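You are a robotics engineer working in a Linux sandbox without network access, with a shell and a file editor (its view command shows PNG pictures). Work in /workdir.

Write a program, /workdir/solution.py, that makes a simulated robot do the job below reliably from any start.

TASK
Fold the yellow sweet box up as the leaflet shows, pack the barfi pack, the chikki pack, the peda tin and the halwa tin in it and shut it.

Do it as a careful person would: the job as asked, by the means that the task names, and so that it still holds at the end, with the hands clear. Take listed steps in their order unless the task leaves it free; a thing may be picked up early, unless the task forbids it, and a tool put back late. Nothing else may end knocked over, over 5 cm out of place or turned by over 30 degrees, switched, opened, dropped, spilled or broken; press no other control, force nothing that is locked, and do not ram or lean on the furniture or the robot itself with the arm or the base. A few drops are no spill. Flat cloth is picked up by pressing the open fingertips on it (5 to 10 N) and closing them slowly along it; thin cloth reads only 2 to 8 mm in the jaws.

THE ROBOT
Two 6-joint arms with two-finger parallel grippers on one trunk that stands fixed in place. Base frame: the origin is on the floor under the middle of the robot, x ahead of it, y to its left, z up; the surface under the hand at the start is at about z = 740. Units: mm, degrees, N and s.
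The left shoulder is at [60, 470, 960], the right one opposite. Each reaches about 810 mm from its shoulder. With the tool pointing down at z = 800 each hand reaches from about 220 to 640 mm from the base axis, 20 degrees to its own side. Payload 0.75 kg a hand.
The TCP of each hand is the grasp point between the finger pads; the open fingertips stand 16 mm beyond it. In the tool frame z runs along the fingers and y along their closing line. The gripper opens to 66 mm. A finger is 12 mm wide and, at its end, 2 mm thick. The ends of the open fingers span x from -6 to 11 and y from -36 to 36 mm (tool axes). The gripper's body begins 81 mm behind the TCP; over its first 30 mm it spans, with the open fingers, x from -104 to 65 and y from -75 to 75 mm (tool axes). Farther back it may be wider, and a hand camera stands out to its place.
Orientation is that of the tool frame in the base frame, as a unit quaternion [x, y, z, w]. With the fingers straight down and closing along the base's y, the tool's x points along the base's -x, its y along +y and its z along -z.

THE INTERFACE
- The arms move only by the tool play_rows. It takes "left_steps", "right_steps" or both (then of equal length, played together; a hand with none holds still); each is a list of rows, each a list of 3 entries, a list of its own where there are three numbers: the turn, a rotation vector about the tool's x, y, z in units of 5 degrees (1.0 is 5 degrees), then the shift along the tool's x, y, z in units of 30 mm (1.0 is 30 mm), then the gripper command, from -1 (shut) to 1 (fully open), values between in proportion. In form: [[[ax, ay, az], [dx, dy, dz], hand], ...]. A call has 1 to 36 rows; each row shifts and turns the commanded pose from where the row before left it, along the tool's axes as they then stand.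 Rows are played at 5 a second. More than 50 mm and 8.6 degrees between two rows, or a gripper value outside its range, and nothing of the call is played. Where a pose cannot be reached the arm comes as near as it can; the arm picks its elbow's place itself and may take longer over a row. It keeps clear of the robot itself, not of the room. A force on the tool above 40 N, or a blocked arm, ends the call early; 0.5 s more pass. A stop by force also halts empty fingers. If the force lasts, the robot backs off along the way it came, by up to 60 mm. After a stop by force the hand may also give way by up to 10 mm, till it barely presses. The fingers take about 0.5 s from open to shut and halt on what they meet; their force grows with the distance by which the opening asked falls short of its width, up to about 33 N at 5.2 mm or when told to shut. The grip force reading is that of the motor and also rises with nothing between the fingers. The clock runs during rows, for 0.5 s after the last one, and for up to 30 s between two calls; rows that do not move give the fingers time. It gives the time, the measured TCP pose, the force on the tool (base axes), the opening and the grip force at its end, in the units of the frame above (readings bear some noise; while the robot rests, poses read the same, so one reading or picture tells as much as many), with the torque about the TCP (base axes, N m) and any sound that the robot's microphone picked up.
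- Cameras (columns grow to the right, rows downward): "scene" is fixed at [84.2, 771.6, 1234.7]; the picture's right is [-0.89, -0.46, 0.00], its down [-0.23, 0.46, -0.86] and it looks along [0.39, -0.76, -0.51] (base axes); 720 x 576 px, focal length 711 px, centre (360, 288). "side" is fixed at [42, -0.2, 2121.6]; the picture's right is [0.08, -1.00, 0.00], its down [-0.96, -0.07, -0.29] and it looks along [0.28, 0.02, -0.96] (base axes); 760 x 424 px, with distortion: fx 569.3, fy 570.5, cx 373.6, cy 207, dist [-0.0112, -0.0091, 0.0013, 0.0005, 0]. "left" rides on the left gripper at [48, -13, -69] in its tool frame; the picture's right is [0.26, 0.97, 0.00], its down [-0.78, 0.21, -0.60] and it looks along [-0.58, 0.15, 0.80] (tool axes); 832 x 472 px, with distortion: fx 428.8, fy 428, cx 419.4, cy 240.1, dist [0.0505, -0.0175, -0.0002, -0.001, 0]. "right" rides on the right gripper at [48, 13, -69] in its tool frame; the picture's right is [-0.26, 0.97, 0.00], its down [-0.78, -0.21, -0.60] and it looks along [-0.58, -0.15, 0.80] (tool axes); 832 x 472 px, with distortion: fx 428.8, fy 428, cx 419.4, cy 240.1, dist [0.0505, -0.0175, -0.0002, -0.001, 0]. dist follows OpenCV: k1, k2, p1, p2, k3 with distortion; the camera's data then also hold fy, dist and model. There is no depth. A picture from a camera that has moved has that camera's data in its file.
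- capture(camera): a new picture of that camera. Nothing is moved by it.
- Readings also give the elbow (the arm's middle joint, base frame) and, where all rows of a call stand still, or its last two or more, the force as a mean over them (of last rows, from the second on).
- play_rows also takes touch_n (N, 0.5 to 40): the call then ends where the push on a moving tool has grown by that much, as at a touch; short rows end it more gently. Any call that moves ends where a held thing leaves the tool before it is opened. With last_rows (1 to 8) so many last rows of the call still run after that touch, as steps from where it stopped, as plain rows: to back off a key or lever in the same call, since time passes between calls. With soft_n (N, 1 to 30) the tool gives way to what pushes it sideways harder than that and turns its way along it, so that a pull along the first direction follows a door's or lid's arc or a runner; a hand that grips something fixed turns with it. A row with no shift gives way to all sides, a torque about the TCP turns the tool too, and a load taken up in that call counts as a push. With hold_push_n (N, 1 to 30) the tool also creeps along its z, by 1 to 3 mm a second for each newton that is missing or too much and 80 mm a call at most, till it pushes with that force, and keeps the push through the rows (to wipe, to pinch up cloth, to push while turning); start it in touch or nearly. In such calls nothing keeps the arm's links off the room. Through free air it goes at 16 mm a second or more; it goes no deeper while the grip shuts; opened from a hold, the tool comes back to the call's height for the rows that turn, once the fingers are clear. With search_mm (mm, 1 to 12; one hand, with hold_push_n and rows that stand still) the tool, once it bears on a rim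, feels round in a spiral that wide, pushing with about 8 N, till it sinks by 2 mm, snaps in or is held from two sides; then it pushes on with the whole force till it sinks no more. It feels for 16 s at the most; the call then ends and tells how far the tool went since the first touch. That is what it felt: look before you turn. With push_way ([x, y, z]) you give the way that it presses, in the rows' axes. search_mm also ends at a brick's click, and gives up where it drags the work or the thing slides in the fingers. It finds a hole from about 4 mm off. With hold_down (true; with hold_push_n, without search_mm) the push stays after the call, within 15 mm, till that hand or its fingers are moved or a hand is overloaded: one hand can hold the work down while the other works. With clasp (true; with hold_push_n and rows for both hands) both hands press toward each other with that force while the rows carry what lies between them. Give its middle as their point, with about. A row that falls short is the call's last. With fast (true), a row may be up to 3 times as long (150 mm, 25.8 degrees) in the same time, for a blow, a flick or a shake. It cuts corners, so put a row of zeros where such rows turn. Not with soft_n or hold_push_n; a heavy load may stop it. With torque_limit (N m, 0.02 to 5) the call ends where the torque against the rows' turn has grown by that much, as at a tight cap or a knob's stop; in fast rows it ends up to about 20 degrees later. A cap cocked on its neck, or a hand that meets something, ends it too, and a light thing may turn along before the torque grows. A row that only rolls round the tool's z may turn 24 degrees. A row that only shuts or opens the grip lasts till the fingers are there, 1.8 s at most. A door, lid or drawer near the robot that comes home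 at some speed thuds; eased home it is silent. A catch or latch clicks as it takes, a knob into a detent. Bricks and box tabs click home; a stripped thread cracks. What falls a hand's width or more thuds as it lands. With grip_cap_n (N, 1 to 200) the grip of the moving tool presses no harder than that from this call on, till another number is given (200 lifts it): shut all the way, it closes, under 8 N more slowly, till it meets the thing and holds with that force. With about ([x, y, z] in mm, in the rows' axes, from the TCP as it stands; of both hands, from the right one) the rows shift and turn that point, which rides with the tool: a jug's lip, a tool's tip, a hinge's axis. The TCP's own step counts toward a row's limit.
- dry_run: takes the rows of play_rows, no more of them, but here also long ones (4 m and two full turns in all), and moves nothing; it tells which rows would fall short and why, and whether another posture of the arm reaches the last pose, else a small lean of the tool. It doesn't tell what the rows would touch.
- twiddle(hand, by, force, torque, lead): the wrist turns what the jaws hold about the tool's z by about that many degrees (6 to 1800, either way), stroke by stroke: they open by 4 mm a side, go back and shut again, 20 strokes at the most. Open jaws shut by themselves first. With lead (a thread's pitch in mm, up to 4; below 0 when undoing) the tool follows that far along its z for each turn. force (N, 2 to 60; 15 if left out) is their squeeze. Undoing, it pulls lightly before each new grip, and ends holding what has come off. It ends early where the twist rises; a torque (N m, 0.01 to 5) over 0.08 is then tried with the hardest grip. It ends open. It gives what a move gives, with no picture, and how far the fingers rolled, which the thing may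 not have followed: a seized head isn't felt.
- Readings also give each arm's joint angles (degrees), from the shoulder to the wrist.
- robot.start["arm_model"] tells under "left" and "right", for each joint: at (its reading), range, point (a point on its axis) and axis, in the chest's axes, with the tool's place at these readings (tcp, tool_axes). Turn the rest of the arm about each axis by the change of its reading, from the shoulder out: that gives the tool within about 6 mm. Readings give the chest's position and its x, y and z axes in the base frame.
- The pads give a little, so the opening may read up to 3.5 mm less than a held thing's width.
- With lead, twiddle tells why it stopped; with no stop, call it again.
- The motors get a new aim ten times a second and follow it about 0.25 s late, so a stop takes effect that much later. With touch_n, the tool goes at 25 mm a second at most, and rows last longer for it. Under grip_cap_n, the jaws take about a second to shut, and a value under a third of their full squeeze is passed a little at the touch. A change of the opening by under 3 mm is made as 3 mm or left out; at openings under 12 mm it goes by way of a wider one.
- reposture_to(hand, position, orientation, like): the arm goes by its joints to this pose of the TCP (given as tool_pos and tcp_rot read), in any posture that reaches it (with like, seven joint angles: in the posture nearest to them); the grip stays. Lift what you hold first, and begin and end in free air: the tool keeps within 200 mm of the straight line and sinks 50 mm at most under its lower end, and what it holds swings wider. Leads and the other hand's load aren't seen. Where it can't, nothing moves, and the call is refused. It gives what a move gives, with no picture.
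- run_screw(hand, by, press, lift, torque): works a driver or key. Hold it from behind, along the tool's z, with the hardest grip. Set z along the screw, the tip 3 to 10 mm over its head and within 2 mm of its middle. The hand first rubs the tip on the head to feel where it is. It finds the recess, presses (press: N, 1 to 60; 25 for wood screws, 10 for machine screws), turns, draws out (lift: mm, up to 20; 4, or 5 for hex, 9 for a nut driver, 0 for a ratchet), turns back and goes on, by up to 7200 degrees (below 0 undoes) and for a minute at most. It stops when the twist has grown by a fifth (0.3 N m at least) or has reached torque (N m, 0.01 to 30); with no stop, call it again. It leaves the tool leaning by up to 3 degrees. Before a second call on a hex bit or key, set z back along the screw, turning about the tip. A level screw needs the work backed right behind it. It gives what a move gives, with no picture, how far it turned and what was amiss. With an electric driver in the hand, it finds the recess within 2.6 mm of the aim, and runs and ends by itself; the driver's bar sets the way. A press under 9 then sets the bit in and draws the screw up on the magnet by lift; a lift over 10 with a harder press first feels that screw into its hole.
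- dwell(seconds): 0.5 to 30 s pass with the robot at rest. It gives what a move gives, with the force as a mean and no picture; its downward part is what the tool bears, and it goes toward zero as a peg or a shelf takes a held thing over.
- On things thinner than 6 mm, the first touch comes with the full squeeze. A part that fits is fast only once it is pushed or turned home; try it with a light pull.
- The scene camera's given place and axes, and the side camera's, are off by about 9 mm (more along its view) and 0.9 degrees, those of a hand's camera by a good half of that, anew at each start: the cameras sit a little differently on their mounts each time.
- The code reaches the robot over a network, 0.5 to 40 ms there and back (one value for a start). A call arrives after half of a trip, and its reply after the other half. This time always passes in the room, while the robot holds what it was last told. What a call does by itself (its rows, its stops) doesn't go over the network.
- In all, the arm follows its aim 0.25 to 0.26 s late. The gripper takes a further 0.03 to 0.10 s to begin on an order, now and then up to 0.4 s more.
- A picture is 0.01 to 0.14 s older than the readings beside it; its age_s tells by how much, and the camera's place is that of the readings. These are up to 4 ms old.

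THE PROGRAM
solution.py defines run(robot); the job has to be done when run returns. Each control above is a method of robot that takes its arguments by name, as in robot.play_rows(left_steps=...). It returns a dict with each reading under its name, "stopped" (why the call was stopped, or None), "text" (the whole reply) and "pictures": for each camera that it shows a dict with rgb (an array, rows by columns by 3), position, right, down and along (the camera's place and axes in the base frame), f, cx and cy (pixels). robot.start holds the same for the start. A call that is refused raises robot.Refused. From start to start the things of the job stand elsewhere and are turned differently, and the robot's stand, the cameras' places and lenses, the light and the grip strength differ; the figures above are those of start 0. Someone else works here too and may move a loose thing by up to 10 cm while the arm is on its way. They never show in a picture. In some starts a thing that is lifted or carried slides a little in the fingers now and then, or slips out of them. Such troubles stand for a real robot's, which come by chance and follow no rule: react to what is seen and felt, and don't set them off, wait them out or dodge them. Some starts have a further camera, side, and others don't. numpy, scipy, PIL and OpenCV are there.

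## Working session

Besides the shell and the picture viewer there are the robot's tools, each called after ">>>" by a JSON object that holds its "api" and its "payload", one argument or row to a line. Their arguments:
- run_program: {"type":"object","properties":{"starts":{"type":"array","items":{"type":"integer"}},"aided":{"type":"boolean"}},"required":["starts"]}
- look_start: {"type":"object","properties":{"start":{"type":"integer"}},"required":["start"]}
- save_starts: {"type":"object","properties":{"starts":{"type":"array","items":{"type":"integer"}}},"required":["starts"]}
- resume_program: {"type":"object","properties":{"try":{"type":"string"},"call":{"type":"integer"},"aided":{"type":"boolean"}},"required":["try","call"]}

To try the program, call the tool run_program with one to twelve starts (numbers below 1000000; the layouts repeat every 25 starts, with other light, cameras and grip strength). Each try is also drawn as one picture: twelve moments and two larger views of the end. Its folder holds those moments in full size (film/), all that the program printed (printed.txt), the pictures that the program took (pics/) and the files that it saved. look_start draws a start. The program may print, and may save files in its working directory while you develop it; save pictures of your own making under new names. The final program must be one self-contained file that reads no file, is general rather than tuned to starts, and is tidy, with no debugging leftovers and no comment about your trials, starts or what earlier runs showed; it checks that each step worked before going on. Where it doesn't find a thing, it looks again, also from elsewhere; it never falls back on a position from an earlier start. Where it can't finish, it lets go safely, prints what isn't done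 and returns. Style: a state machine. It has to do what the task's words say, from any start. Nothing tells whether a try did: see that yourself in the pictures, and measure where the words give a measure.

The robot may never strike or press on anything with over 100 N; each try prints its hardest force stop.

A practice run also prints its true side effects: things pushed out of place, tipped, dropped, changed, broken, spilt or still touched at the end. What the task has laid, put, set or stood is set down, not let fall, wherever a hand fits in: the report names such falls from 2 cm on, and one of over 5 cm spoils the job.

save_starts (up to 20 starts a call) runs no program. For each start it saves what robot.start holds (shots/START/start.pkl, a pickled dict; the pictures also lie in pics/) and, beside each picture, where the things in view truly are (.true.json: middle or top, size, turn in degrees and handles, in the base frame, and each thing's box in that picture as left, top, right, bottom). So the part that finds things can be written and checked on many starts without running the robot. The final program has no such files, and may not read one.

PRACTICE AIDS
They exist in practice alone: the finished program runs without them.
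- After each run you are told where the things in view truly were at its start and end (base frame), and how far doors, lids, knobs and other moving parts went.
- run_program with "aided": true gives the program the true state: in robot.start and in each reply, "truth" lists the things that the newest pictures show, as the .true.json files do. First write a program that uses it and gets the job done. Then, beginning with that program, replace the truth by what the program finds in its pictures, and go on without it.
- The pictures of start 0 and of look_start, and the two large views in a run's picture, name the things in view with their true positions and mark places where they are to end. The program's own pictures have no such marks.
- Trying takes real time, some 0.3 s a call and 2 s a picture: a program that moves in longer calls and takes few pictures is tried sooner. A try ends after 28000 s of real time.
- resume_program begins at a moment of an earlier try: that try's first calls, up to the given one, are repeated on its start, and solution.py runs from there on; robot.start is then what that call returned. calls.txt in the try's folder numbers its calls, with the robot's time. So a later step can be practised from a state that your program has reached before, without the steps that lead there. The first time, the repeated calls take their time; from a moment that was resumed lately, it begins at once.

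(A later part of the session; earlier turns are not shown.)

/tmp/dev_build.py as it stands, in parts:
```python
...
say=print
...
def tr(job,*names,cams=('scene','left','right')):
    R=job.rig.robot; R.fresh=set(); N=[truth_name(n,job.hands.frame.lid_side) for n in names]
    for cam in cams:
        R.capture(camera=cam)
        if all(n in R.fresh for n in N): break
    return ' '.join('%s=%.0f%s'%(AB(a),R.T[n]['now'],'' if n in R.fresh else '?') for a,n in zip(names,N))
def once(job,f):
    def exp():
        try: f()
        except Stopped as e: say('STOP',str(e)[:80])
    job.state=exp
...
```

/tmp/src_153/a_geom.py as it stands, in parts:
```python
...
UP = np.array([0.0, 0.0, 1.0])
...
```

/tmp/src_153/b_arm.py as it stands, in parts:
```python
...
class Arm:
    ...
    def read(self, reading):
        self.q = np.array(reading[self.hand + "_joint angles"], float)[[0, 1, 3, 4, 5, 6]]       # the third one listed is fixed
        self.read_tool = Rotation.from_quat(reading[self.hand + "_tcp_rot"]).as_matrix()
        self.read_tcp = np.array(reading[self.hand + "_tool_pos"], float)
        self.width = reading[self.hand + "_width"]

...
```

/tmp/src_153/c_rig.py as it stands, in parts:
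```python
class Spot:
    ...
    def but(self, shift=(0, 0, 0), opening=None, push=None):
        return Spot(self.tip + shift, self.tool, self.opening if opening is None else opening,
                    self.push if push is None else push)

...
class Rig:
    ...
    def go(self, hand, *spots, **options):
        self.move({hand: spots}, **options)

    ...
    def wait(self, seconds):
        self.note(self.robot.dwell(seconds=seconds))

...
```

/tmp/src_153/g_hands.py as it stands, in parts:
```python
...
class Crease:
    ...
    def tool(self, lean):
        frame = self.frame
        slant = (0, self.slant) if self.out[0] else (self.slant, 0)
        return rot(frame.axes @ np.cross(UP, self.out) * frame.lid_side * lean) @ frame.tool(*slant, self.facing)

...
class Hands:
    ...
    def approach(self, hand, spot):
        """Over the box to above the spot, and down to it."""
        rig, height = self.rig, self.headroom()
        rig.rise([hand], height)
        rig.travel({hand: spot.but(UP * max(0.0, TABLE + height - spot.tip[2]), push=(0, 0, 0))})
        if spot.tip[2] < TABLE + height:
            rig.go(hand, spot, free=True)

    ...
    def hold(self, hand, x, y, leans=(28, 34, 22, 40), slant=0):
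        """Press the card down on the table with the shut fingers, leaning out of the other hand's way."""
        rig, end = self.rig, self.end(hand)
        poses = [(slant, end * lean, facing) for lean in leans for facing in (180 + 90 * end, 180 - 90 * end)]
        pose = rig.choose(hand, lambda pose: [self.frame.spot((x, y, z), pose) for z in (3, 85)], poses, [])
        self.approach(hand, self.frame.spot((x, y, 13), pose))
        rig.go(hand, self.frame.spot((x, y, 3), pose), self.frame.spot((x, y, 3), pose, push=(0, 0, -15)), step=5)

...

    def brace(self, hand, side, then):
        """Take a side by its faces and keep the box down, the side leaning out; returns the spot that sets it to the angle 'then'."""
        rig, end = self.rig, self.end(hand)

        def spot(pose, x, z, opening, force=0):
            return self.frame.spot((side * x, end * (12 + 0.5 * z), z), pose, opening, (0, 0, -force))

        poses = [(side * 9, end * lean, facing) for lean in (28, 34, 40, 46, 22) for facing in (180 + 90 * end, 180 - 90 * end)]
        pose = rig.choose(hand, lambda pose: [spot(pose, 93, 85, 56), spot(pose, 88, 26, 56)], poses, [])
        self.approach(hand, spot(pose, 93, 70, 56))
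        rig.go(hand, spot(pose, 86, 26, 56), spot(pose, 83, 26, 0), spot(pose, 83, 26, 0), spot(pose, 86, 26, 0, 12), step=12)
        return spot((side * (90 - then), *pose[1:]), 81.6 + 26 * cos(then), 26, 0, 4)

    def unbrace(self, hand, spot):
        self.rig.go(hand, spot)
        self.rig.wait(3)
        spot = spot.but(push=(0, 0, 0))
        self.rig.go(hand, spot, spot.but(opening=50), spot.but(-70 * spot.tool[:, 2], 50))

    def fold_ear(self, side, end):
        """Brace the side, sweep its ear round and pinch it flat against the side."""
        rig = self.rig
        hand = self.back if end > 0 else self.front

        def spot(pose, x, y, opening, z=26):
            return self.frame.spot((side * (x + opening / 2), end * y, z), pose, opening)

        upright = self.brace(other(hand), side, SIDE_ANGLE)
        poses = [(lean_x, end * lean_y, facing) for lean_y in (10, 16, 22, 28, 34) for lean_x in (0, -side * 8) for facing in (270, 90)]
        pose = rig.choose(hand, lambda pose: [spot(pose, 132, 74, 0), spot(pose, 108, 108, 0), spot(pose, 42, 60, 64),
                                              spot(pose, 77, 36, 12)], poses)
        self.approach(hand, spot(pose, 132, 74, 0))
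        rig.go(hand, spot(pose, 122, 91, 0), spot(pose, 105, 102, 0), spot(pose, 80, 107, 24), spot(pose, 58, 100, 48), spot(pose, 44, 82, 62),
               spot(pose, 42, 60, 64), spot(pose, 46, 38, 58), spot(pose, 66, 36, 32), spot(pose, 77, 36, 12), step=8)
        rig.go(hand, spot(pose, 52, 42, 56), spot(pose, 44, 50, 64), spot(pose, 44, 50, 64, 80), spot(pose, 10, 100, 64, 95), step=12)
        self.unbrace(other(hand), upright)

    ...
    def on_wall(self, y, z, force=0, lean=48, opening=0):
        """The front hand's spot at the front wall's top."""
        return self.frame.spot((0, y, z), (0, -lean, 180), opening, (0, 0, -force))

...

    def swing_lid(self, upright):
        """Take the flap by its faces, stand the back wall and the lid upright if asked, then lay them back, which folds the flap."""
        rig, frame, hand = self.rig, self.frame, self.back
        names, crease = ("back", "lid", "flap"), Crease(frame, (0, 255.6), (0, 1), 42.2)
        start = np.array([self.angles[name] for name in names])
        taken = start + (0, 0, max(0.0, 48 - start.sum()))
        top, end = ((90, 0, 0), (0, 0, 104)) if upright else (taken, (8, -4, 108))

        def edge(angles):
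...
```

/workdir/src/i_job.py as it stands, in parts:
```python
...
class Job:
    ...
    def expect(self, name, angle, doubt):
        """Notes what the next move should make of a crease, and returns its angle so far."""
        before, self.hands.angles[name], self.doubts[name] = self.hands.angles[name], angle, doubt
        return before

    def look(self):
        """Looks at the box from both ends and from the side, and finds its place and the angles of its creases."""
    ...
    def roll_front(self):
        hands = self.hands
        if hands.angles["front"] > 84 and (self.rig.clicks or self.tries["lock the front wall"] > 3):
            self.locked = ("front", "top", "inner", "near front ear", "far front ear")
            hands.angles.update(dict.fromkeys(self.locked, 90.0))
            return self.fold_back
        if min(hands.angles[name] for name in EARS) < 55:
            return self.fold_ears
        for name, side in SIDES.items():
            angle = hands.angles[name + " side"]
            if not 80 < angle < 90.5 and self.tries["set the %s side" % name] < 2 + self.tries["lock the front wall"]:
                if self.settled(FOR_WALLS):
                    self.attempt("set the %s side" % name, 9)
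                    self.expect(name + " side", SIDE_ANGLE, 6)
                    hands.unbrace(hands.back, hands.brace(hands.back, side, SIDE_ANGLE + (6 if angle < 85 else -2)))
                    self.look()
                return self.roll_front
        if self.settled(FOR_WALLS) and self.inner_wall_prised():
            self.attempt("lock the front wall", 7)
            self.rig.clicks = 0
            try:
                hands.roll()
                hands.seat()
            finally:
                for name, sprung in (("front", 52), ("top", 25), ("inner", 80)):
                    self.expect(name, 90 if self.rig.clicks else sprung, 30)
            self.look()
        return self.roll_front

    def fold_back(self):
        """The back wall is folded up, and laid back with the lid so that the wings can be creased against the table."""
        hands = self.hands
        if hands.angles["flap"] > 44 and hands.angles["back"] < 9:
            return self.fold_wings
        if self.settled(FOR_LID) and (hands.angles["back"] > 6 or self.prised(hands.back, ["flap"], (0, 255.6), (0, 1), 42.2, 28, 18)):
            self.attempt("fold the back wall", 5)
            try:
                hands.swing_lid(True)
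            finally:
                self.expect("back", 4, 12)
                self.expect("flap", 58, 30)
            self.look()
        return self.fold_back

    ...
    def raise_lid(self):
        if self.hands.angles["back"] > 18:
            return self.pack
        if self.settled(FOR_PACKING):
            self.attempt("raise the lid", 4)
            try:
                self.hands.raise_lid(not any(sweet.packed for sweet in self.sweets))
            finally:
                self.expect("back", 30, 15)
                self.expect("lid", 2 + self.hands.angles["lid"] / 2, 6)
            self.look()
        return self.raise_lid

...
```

```bash
cd /workdir; python3 - <<'E'
def sub(f,a,b):
    s=open(f).read(); assert s.count(a)==1,(f,a,s.count(a)); open(f,'w').write(s.replace(a,b))
g='src/g_hands.py'
sub(g,'''    def brace(self, hand, side, then):''','''    def brace(self, hand, side, then, leans=(28, 34, 40, 46, 22), y=12):''')
sub(g,'''(side * x, end * (12 + 0.5 * z), z)''','''(side * x, end * (y + 0.5 * z), z)''')
sub(g,'''for lean in (28, 34, 40, 46, 22) for facing''','''for lean in leans for facing''')
sub(g,'''spot.but(-70 * spot.tool[:, 2], 50))''','''spot.but(45 * UP - 20 * spot.tool[:, 2], 50))''')
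sub(g,'''spot(pose, 77, 36, 12), step=8)
''','''spot(pose, 77, 36, 12), step=8)
        rig.wait(3)
''')
sub(g,'''    def swing_lid(self, upright):''','''    def press_wall(self):
        """Press the front wall's tabs home again: a back wall that bears on the back ears tilts the sides, which lifts them."""
        def spot(z, force=0):
            return self.on_wall(-66, z, force, 12)

        self.approach(self.front, spot(68))
        self.rig.go(self.front, spot(58), spot(56, 3), spot(55, 22), step=5)
        self.rig.wait(1)
        self.rig.go(self.front, spot(57), spot(76))

    def swing_lid(self, upright):''')
j='src/i_job.py'
sub(j,'''SIDE_ANGLE + (6 if angle < 85 else -2)))''','''SIDE_ANGLE + (6 if angle < 85 else -2), (10, 20, 34, 46), -10))''')
sub(j,'''                self.expect("flap", 58, 30)
            self.look()''','''                self.expect("flap", 58, 30)
            hands.press_wall()
            self.look()''')
sub(j,'''2 + self.hands.angles["lid"] / 2, 6)
            self.look()''','''2 + self.hands.angles["lid"] / 2, 6)
            self.hands.press_wall()
            self.look()''')
E
cat > /tmp/trace_press.txt <<'E'
STRICT=0
def prepare(job):
    def one():
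        h=job.hands; say(tr(job,'top','near side','far side'))
        for _ in range(2):
            h.press_wall(); say(tr(job,'top','near side','far side'),job.rig.clicks)
    once(job,one)
E
sh dev/mk.sh "RESUME='157_start217:403'
$(cat /tmp/trace_press.txt)"
```

```text
(no output)
```

>>> {"api": "resume_program", "payload": {
  "try": "157_start217",
  "call": 403,
  "aided": true
}}

```text
start 217: the program ran to its end; ended at 1029 s after 14 calls; force stops 0; side effects: none; picture: runs/160_start217/film.png
truly, at the start (base frame, mm): yellow sweet box middle [434.0, 8.0, 741.0], turned -151.0 degrees; barfi pack middle [412.0, -322.0, 751.0], turned -109.0 degrees; yellow sweet box inside top [435.0, 7.0, 743.0], turned -151.0 degrees; chikki pack middle [653.0, -400.0, 750.0], turned -80.0 degrees; peda tin middle [543.0, 407.0, 751.0], turned -70.0 degrees; halwa tin middle [585.0, 283.0, 751.0], turned -109.0 degrees; yellow sweet box right back ear middle [388.0, -129.0, 741.0], turned to 0.0 degrees (shut 90.0, open 0.0); yellow sweet box right lid wing middle [444.0, -207.0, 741.0], turned to 0.0 degrees (shut 90.0, open 0.0); yellow sweet box right side middle [340.0, -44.0, 741.0], turned to -0.0 degrees (shut 90.0, open 0.0); yellow sweet box lid middle [526.0, -157.0, 741.0], turned to 0.0 degrees (shut 90.0, open 0.0); yellow sweet box back wall middle [481.0, -77.0, 741.0], turned to -0.0 degrees (shut 90.0, open 0.0); yellow sweet box inner wall middle [358.0, 143.0, 741.0], turned to 0.0 degrees (shut 90.0, open 0.0); yellow sweet box lid flap middle [569.0, -233.0, 741.0], turned to 0.0 degrees (shut 90.0, open 0.0); yellow sweet box wall top middle [372.0, 118.0, 741.0], turned to -0.0 degrees (shut 90.0, open 0.0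); yellow sweet box front wall middle [386.0, 93.0, 741.0], turned to -0.0 degrees (shut 90.0, open 0.0); yellow sweet box right front ear middle [293.0, 41.0, 741.0], turned to -0.0 degrees (shut 90.0, open 0.0)
truly, at the end (base frame, mm): yellow sweet box middle [399.0, 63.0, 741.0], turned 179.0 degrees; barfi pack middle [457.0, -349.0, 751.0], turned -109.0 degrees; yellow sweet box inside top [399.0, 62.0, 743.0], turned 179.0 degrees; chikki pack middle [653.0, -400.0, 750.0], turned -80.0 degrees; peda tin middle [543.0, 407.0, 751.0], turned -70.0 degrees; halwa tin middle [585.0, 283.0, 751.0], turned -109.0 degrees; yellow sweet box wall top middle [400.0, 132.0, 793.0], turned to 85.5 degrees (shut 90.0, open 0.0); yellow sweet box inner wall middle [400.0, 128.0, 768.0], turned to 93.6 degrees (shut 90.0, open 0.0); yellow sweet box front wall middle [400.0, 135.0, 767.0], turned to 89.5 degrees (shut 90.0, open 0.0); yellow sweet box left front ear middle [452.0, 131.0, 767.0], turned to 89.6 degrees (shut 90.0, open 0.0); yellow sweet box right front ear middle [347.0, 132.0, 768.0], turned to 89.6 degrees (shut 90.0, open 0.0); yellow sweet box left side middle [481.0, 62.0, 767.0], turned to 89.3 degrees (shut 90.0, open 0.0); yellow sweet box right side middle [317.0, 64.0, 767.0], turned to 89.0 degrees (shut 90.0, open 0.0); yellow sweet box left back ear middle [451.0, -6.0, 767.0], turned to 88.7 degrees (shut 90.0, open 0.0); yellow sweet box right back ear middle [345.0, -5.0, 767.0], turned to 88.3 degrees (shut 90.0, open 0.0); yellow sweet box lid flap middle [396.0, -199.0, 781.0], turned to 59.4 degrees (shut 90.0, open 0.0)
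truly, parts that move: yellow sweet box right back ear turns from 90 (shut) to 0 (open) degrees: 0 at the start, 0 to 88.8 on the way, 88.3 at the end; yellow sweet box right lid wing turns from 90 (shut) to 0 (open) degrees: 0 at the start, 0 to 0.4 on the way, 0.4 at the end; yellow sweet box right side turns from 90 (shut) to 0 (open) degrees: -0 at the start, -0 to 89.3 on the way, 89 at the end; yellow sweet box lid turns from 90 (shut) to 0 (open) degrees: 0 at the start, -0.1 to 11.5 on the way, 3.5 at the end; yellow sweet box back wall turns from 90 (shut) to 0 (open) degrees: -0 at the start, -0 to 80.2 on the way, 3.8 at the end; yellow sweet box inner wall turns from 90 (shut) to 0 (open) degrees: 0 at the start, 0 to 100.1 on the way, 93.6 at the end; yellow sweet box lid flap turns from 90 (shut) to 0 (open) degrees: 0 at the start, -0.1 to 102.6 on the way, 59.4 at the end; yellow sweet box wall top turns from 90 (shut) to 0 (open) degrees: -0 at the start, -0 to 87.2 on the way, 85.5 at the end
to=79 ns=89 fs=89
to=85 ns=89 fs=89 2
to=86 ns=89 fs=89 2
DONE 417 t=1029 {'bring the box to its place of work': 5, 'prise up the far side': 2, 'fold the far
```

```bash
cd /workdir; wc -l src/*.py; cat src/i_job.py
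```

```text
    79 src/a_geom.py
   171 src/b_arm.py
   213 src/c_rig.py
    74 src/d_box.py
   267 src/e_vision.py
   101 src/f_eyes.py
   432 src/g_hands.py
   134 src/h_porter.py
   462 src/i_job.py
  1933 total


# ---------------------------------------------------------------- the job

MIDDLE = np.array([400.0, 0.0, TABLE])
FOR_WALLS, FOR_LID, FOR_PACKING = (397, -30), (400, -60), (370, 15)     # where the box is worked on: x, and y towards the lid
SIDES = {"near": -1, "far": 1}
BERTHS = ((35, -16, 0), (-36, -17, 0), (30, 37, 90), (-30, 37, 90))     # x, y and heading of each sweet in the box


class Job:
    """The states of the job. Each one does one thing, looks at what came of it and returns the state to go on with."""

    def __init__(self, robot):
        self.rig = Rig(robot)
        self.eyes = Eyes(self.rig)
        self.sweets = list_sweets()
        self.hands = self.porter = self.table_ends = None
        self.state = self.find_blank
        self.tries, self.doubts, self.last_seen, self.fold_to, self.locked = Counter(), {}, {}, {}, ()

    def work(self):
        stops = 0
        while self.state:
            try:
                if stops:
                    self.recover(stops)
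                    stops = 0
                self.state = self.state()
            except Stopped as reason:
                print("Starting the step '%s' over: %s" % (self.step(), reason))
                stops += 1

    def step(self):
        return self.state.__name__.replace("_", " ")

    def attempt(self, what, limit):
        """Counts a try, and returns how many went before it."""
        self.tries[what] += 1
        if self.tries[what] > limit:
            raise Trouble("could not " + what)
        return self.tries[what] - 1

    def recover(self, stops):
        self.attempt("move the arms freely", 40)
        if "other arm" in self.rig.reply["text"]:
            self.rig.shrink_back(self.rig.upper_first()[stops % 3 == 0])
        self.withdraw()
        if self.porter:
            self.look()

    def withdraw(self):
        """Sets down what is held, and takes one hand after the other away from the work."""
        for sweet in self.sweets:
            if sweet.held_by:
                self.porter.set_down(sweet)
        for hand in self.rig.upper_first():
            if self.hands:
                self.hands.let_go(hand)
            self.stand_aside([hand])

    def stand_aside(self, hands):
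        self.rig.rise(hands, 190)
        self.rig.travel({hand: Spot((380, -370 * SIGN[hand], TABLE + 230), DOWN, 66) for hand in hands})

    # ------------------------------------------------------------ looking

    def expect(self, name, angle, doubt):
        """Notes what the next move should make of a crease, and returns its angle so far."""
        before, self.hands.angles[name], self.doubts[name] = self.hands.angles[name], angle, doubt
        return before

    def look(self):
        """Looks at the box from both ends and from the side, and finds its place and the angles of its creases."""
        hands, eyes = self.hands, self.eyes
        lengthwise = hands.frame.local(hands.surface())[:, 1]
        targets = {hands.front: min(lengthwise.min() + 130, 20), hands.back: max(lengthwise.max() - 130, -20)}
        hands.part()
        self.rig.travel({hand: eyes.spot(hand, hands.frame.place((0, y, 20)), -90 * SIGN[hand], 38, 340) for hand, y in targets.items()})
        fit = self.fit([eyes.take(name) for name in (*HANDS, "scene")])
        if fit.agreement < 0.75:
            self.stand_aside(HANDS)
            fit = max(fit, self.fit([eyes.take(name) for name in (*HANDS, "scene")]), key=lambda fit: fit.agreement)
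        hands.frame, hands.angles = fit.box()
        hands.angles.update({name: 88.0 for name in EARS if hands.angles[name] > 55})      # folded in, they hardly show
        if hands.angles["back"] + hands.angles["lid"] < 150:
            hands.angles["flap"] = min(hands.angles["flap"], 63.0)                         # a free flap springs back
        self.doubts = {name: 40.0 for name in EARS if hands.angles[PANELS[name][0]] > 45}
        if fit.agreement < 0.6:
            self.attempt("make out the box", 4)
            self.look()
        self.last_seen = dict(hands.angles)

    def fit(self, views):
        """The box as the views show it: as expected, else pushed out of place, else folded otherwise, else as last seen."""
        best, expected = None, self.hands.angles
        for angles, frame_doubt, least, enough in ((expected, (8, 8, 4), 2.0, 0.88), (expected, (45, 45, 15), 2.0, 0.88),
                                                   (expected, (20, 20, 8), 20.0, 0.8), (self.last_seen, (45, 45, 15), 2.0, 0.88),
                                                   (self.last_seen, (45, 45, 15), 15.0, 0.88)):
            fit = Fit(views, best.box()[0] if best else self.hands.frame, angles, frame_doubt,
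                      {name: self.doubts.get(name, least) if angles is expected else least for name in CREASES if name not in self.locked})
            fit.search()
            fit.refine()
            if not best or fit.agreement > best.agreement + 0.04:
                best = fit
            if best.agreement > enough:
                break
        return best

    def in_box(self, place):
        return bool(np.all(np.abs(self.hands.frame.local(np.r_[place, 0])[:2]) < (68, 56))) and self.hands.angles["front"] > 60

    def peer(self, sweet, place, distance):
        """What a hand's camera finds of the sweet when it looks at that place."""
        hand, inside = hand_for(sweet.place if sweet.place is not None and abs(place[1]) < 130 else place), self.in_box(place)
        target = np.r_[place, TABLE + 12]
        away = shoulder(hand) - target
        bearing = np.degrees(np.arctan2(away[1], away[0]))
        sights = [(bearing + turn, slope, distance + more) for slope in ((12, 20) if inside else (35, 20, 50))
                  for more in (0, 60) for turn in (0, 30, -30, 60, -60, 90, -90, 120, -120, 150, -150)]
        box = self.hands.surface() - target
        box = box[box[:, 2] > 20]

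        def blocked(sight):
            way = sin(sight[1]) * heading(sight[0]) + cos(sight[1]) * UP
            return not inside and bool(np.any(np.linalg.norm(np.cross(box, way), axis=1) < sweet.radius + 5))

        sight = self.rig.choose(hand, lambda sight: [self.eyes.spot(hand, target, *sight)], sorted(sights, key=blocked),
                                [self.porter.obstacles(None), self.rig.aimed(other(hand)).points()])
        self.hands.approach(hand, self.eyes.spot(hand, target, *sight))
        return sweet.finds(self.eyes.take(hand), CARD * inside)

    def likely_places(self, sweet):
        if sweet.place is not None:
            yield sweet.place, 200
        self.stand_aside(HANDS)
        for miss, pose in sweet.finds(self.eyes.take("scene"))[:2]:
            if miss < 12:
                yield pose[:2], 200
        yield self.hands.frame.origin[:2], 260
        for y, x in itertools.product((360, -360, 150, -150), (340, 520, 680)):
            yield np.array([x, y], float), 330

    def locate(self, sweet):
        """Finds the sweet from close by: where it was, else where the fixed camera shows it, else anywhere on the table."""
        for place, distance in self.likely_places(sweet):
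            for _ in range(3):
                finds = self.peer(sweet, place, distance)
                if not finds or finds[0][0] > (9 if distance < 250 else 20):
                    break
                miss, pose = finds[0]
                if miss < (6 if self.in_box(place) else 3) and np.linalg.norm(pose[:2] - place) < 30:
                    sweet.place, sweet.yaw, sweet.viewed, sweet.packed = pose[:2], pose[2], True, self.in_box(pose[:2])
                    return
                place, distance = pose[:2], 200
        raise Trouble("could not find the " + sweet.name)

    # ------------------------------------------------------------ keeping the place of work in order

    def station(self, place):
        return Frame(place[0], place[1] * self.hands.frame.lid_side, 0.0, self.hands.frame.lid_side)

    def intrusions(self, sweet, places):
        """How far the sweet, at each of these places, would reach into the room that the box and the fingers along its edges need."""
        hands, walls, rolled = self.hands, self.station(FOR_WALLS), {"front": 90, "top": 90, "inner": 90}
        zones = [(surface(self.station(FOR_PACKING), {**rolled, "near wing": 90, "far wing": 90, "flap": 55}), 15)]
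        if hands.angles["flap"] < 48:
            zones += [(surface(self.station(FOR_LID), rolled), 38)]
        if hands.angles["front"] < 60:
            zones += [(surface(walls, {"lid": 90}), 38), (surface(walls, {}), 15)]
            zones += [(surface(hands.frame.towards(walls, part), {}), 4) for part in np.linspace(0.1, 0.9, 9)]
        return np.max([sweet.radius + margin - cdist(places, points[:, :2]).min(1) for points, margin in zones], axis=0)

    def in_the_way(self, sweet):
        return not sweet.packed and self.intrusions(sweet, [sweet.place])[0] > 0

    def put_by(self, sweet):
        """Takes the sweet to a free place beside the work, no further out than the table is known to go."""
        side = np.sign(sweet.place[1])
        places = np.array([(x, side * y) for x in range(290, 560, 15) for y in np.arange(self.table_ends[side], 245, -12)])
        places = places[cdist(places, [each.place for each in self.sweets if each is not sweet]).min(1) > 85]
        costs = 30 * np.maximum(self.intrusions(sweet, places) + 8, 0) + cdist(places, [sweet.place, (440, 330 * side)]).sum(1)
        goals = []
        for place in places[np.argsort(costs)[:40]]:
            if len(goals) < 3 and all(np.linalg.norm(place - goal) > 40 for goal, _ in goals):
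                goals.append((place, None))
        leans = [(0, 0)] + [(along, across) for lean in (8, 16, 24, 32) for along in (lean, -lean) for across in (0, 6, -6)]
        plan = (self.porter.plan(sweet, goals, leans, 0.0)
                or self.porter.plan(sweet, goals, [(along, 0) for along in (38, -38, 44, -44)], 0.0, 10, -3.0))
        if plan:
            self.porter.carry(sweet, plan)
        else:
            self.porter.draw_in(sweet, np.array([400, side * self.table_ends[side]]))

    def settled(self, station):
        """True if the box stands at that station with no sweet in its way; else does one thing about it."""
        hands, goal = self.hands, self.station(station)
        for sweet in self.sweets:
            if self.in_the_way(sweet) and self.tries["clear the " + sweet.name] < 3:
                self.attempt("clear the " + sweet.name, 3)
                self.locate(sweet)
                if self.in_the_way(sweet):
                    self.put_by(sweet)
                    self.locate(sweet)
                self.look()
                return False
        move, slack = (hands.slide, (10, 10, 4)) if hands.angles["front"] > 80 else (hands.drag, (12, 20, 6))
        leniency = 1 + self.tries["bring the box to its place of work"] / 12
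        if np.all(np.abs([*(hands.frame.origin - goal.origin)[:2], hands.frame.yaw]) < leniency * np.array(slack)):
            return True
        self.attempt("bring the box to its place of work", 20)
        move(goal)
        hands.frame = goal
        self.look()
        return False

    def prised(self, hand, names, point, out, length, held_at, enough=12):
        """True if these creases stand open enough for a finger to get behind the flap; else prises it up."""
        if sum(self.hands.angles[name] for name in names) > enough:
            return True
        tilts = (2.1, 1.3, 2.1, 2.9, 0.5)
        tilt = tilts[self.attempt("prise up the " + names[0], 9) % len(tilts)]
        for name in names:
            self.expect(name, 24 / len(names), 12)
        self.hands.hold(other(hand), 0, held_at, (28, 22) if self.locked else (40, 34, 28))
        self.hands.prise(hand, Crease(self.hands.frame, point, out, length), tilt)
        self.look()
        return False

    def inner_wall_prised(self):
        return self.hands.angles["front"] > 12 or self.prised(self.hands.front, ["inner", "top"], (0, -125.5), (0, -1), 51.5, 100)

    def fold(self, hand, name, crease, rest, first_to, *how):
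        """Folds a flap over so that it comes to rest at about the angle 'rest'; further than before, if it fell short."""
        self.attempt("fold the " + name, 5)
        angle = self.expect(name, rest, 30)
        to = min(self.fold_to[name] + 1.3 * (rest - angle), 172) if name in self.fold_to and angle > rest - 20 else first_to
        self.fold_to[name] = to
        self.hands.fold(hand, crease, angle, to, *how)

    # ------------------------------------------------------------ states

    def find_blank(self):
        def blank_in(views):
            fits = [min((Fit(views, Frame(*MIDDLE[:2], yaw, lid_side), {}, (70, 70, 25), {}) for yaw in (-60, 0, 60)), key=Fit.search)
                    for lid_side in (1, -1)]
            return max((fit.refine() for fit in fits), key=lambda fit: fit.agreement)

        more = 25 * self.attempt("find the flat box", 4)
        self.stand_aside(HANDS)
        best = blank_in([self.eyes.take("scene", (3, 0.3))])
        if best.agreement < 0.65:
            self.rig.travel({hand: self.eyes.spot(hand, MIDDLE, -90 * SIGN[hand], 38, 420 - more) for hand in HANDS})
            best = blank_in([self.eyes.take(hand, (8, 3)) for hand in HANDS])
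        if best.agreement < 0.65:
            return self.find_blank
        frame = best.box()[0]
        if cos(frame.yaw) < 0:
            frame = Frame(*frame.origin[:2], wrap(frame.yaw + 180), -frame.lid_side)
        self.hands = Hands(self.rig, frame)
        return self.calibrate

    def calibrate(self):
        """Pictures of the flat blank from many sides tell how far the arms and cameras are off their readings."""
        rig, eyes, frame, sightings = self.rig, self.eyes, self.hands.frame, []
        for hand in HANDS:
            for spot in eyes.survey(hand, frame, 14):
                rig.travel({hand: spot})
                seen = sighting(eyes.take(hand, (15, 4)), frame)
                if seen:
                    sightings.append((hand, rig.arms[hand].q, *seen))
            self.stand_aside([hand])
        view = eyes.take("scene", (3, 0.3))
        check = Fit([view], frame, {}, (40, 40, 15), {})
        check.search()
        moved = np.linalg.norm(check.refine().box()[0].origin - frame.origin) > 4 and self.tries["find the flat box"] < 3
        if moved or min(sum(seen[0] == hand for seen in sightings) for hand in HANDS) < 8:
            return self.find_blank
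        self.hands.frame = eyes.calibrate(sightings, frame, view)
        return self.find_sweets

    def find_sweets(self):
        view = self.eyes.take("scene")
        self.porter = Porter(self.hands, self.eyes, self.sweets, find_leaflet(view))
        for sweet in self.sweets:
            sweet.place = next((pose[:2] for miss, pose in sweet.finds(view) if miss < 12), None)
        return self.view_sweets

    def view_sweets(self):
        for sweet in self.sweets:
            if not sweet.viewed:
                self.locate(sweet)
        self.table_ends = {side: max(350, *(side * sweet.place[1] for sweet in self.sweets)) for side in (-1, 1)}
        self.look()
        return self.fold_sides

    def fold_sides(self):
        hands = self.hands
        if not (self.settled(FOR_WALLS) and self.inner_wall_prised()
                and all(self.prised(hands.front, [name + " side"], (81.6 * side, -45), (side, 0), 51, 58) for name, side in SIDES.items())):
            return self.fold_sides
        low = {name + " side": side for name, side in SIDES.items() if hands.angles[name + " side"] < 86}
        if not low:
            return self.fold_ears
        hands.hold(hands.back, 0, 45)
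        for name, side in low.items():
            self.fold(hands.front, name, Crease(hands.frame, (81.6 * side, -25), (side, 0), 51), 91, 157, (-10, -15, -20, -25), 8, 9)
        self.look()
        return self.fold_sides

    def fold_ears(self):
        for side, end in (("far", "front"), ("near", "front"), ("near", "back"), ("far", "back")):
            name = "%s %s ear" % (side, end)
            if self.hands.angles[name] < 55:
                if self.settled(FOR_WALLS):
                    self.attempt("fold the " + name, 4)
                    self.expect(name, 88, 40)
                    self.hands.fold_ear(SIDES[side], 1 if end == "back" else -1)
                    self.look()
                return self.fold_ears
        return self.roll_front

    def roll_front(self):
        hands = self.hands
        if hands.angles["front"] > 84 and (self.rig.clicks or self.tries["lock the front wall"] > 3):
            self.locked = ("front", "top", "inner", "near front ear", "far front ear")
            hands.angles.update(dict.fromkeys(self.locked, 90.0))
            return self.fold_back
        if min(hands.angles[name] for name in EARS) < 55:
            return self.fold_ears
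        for name, side in SIDES.items():
            angle = hands.angles[name + " side"]
            if not 80 < angle < 90.5 and self.tries["set the %s side" % name] < 2 + self.tries["lock the front wall"]:
                if self.settled(FOR_WALLS):
                    self.attempt("set the %s side" % name, 9)
                    self.expect(name + " side", SIDE_ANGLE, 6)
                    hands.unbrace(hands.back, hands.brace(hands.back, side, SIDE_ANGLE + (6 if angle < 85 else -2), (10, 20, 34, 46), -10))
                    self.look()
                return self.roll_front
        if self.settled(FOR_WALLS) and self.inner_wall_prised():
            self.attempt("lock the front wall", 7)
            self.rig.clicks = 0
            try:
                hands.roll()
                hands.seat()
            finally:
                for name, sprung in (("front", 52), ("top", 25), ("inner", 80)):
                    self.expect(name, 90 if self.rig.clicks else sprung, 30)
            self.look()
        return self.roll_front

    def fold_back(self):
        """The back wall is folded up, and laid back with the lid so that the wings can be creased against the table."""
        hands = self.hands
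        if hands.angles["flap"] > 44 and hands.angles["back"] < 9:
            return self.fold_wings
        if self.settled(FOR_LID) and (hands.angles["back"] > 6 or self.prised(hands.back, ["flap"], (0, 255.6), (0, 1), 42.2, 28, 18)):
            self.attempt("fold the back wall", 5)
            try:
                hands.swing_lid(True)
            finally:
                self.expect("back", 4, 12)
                self.expect("flap", 58, 30)
            hands.press_wall()
            self.look()
        return self.fold_back

    def fold_wings(self):
        hands = self.hands
        wings = {name + " wing": side for name, side in SIDES.items()}
        low = [name for name in wings if hands.angles[name] < 90.5 - 1.5 * self.tries["fold the " + name]]
        high = [name for name in wings if hands.angles[name] > 100 and self.tries["ease the " + name] < 3]
        if not low and not high and hands.angles["flap"] > 48:
            return self.raise_lid
        if (self.settled(FOR_LID) and all(self.prised(hands.back, [name], (77.1 * wings[name], 204), (wings[name], 0), 42.5, 28) for name in low)
                and self.prised(hands.back, ["flap"], (0, 255.6), (0, 1), 42.2, 28)):
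            hands.hold(hands.front, 0, 140, (28, 22, 34))
            for name in low + high:
                crease = Crease(hands.frame, (77.1 * wings[name], 208), (wings[name], 0), 42.5)
                if name in low:
                    self.fold(hands.back, name, crease, 96, 156, (10, 15, 20, 25), 8, 5)
                self.expect(name, 95, 20)
                hands.ease(hands.back, crease, 95 if name in low else 90 - 8 * self.attempt("ease the " + name, 3))
            if hands.angles["flap"] <= 48:
                self.fold(hands.back, "flap", Crease(hands.frame, (0, 255.6), (0, 1), 42.2), 58, 112, (0, -8, 8, -16, 16), 3, 4)
            self.look()
        return self.fold_wings

    def raise_lid(self):
        if self.hands.angles["back"] > 18:
            return self.pack
        if self.settled(FOR_PACKING):
            self.attempt("raise the lid", 4)
            try:
                self.hands.raise_lid(not any(sweet.packed for sweet in self.sweets))
            finally:
                self.expect("back", 30, 15)
                self.expect("lid", 2 + self.hands.angles["lid"] / 2, 6)
            self.hands.press_wall()
            self.look()
        return self.raise_lid

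    def pack(self):
        for sweet, (x, y, turn) in zip(self.sweets, BERTHS):
            if not sweet.packed:
                self.locate(sweet)
                if not sweet.packed:
                    self.attempt("pack the " + sweet.name, 7)
                    frame = self.hands.frame
                    plan = self.porter.plan(sweet, [(frame.place((x, y, 0))[:2], frame.yaw + turn)],
                                            [(along, 0) for along in (0, -8, 8, -16, 16, -24, 24)], CARD)
                    self.stand_aside([other(hand_for(sweet.place))])
                    if plan:
                        self.porter.carry(sweet, plan, frame.axes @ (0, -9 * (y > 0), 0))      # past the ears, which may lean in
                    else:
                        self.put_by(sweet)
                    self.look()
                return self.pack
        return self.shut

    def shut(self):
        angles = self.hands.angles
        if angles["back"] > 84 and angles["back"] + angles["lid"] > 176:
            self.stand_aside(HANDS)
            return None
        if angles["back"] <= 18:
            return self.raise_lid
        if not self.settled(FOR_PACKING):
            return self.shut
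        if angles["flap"] < 42:
            self.attempt("fold the flap again", 3)
            try:
                self.hands.swing_lid(False)
            finally:
                for name, sprung, doubt in (("back", 10, 30), ("lid", 25, 30), ("flap", 58, 3)):
                    self.expect(name, sprung, doubt)
            self.look()
        else:
            self.attempt("shut the lid", 4)
            try:
                self.hands.shut()
            finally:
                for name in ("back", "lid", "flap"):
                    self.expect(name, 90, 30)
            self.rig.wait(5)
            self.look()
        return self.shut


def run(robot):
    job = Job(robot)
    try:
        job.work()
    except Exception as trouble:
        print("Stopped in the step '%s': %s." % (job.step(), trouble))
        print("Not packed: %s. The box is not shut." % (", ".join(sweet.name for sweet in job.sweets if not sweet.packed) or "nothing"))
        try:
            job.withdraw()
        except (Stopped, robot.Refused):
            print("The hands could not be taken clear.")
    else:
        print("The box is folded, packed and shut.")
```

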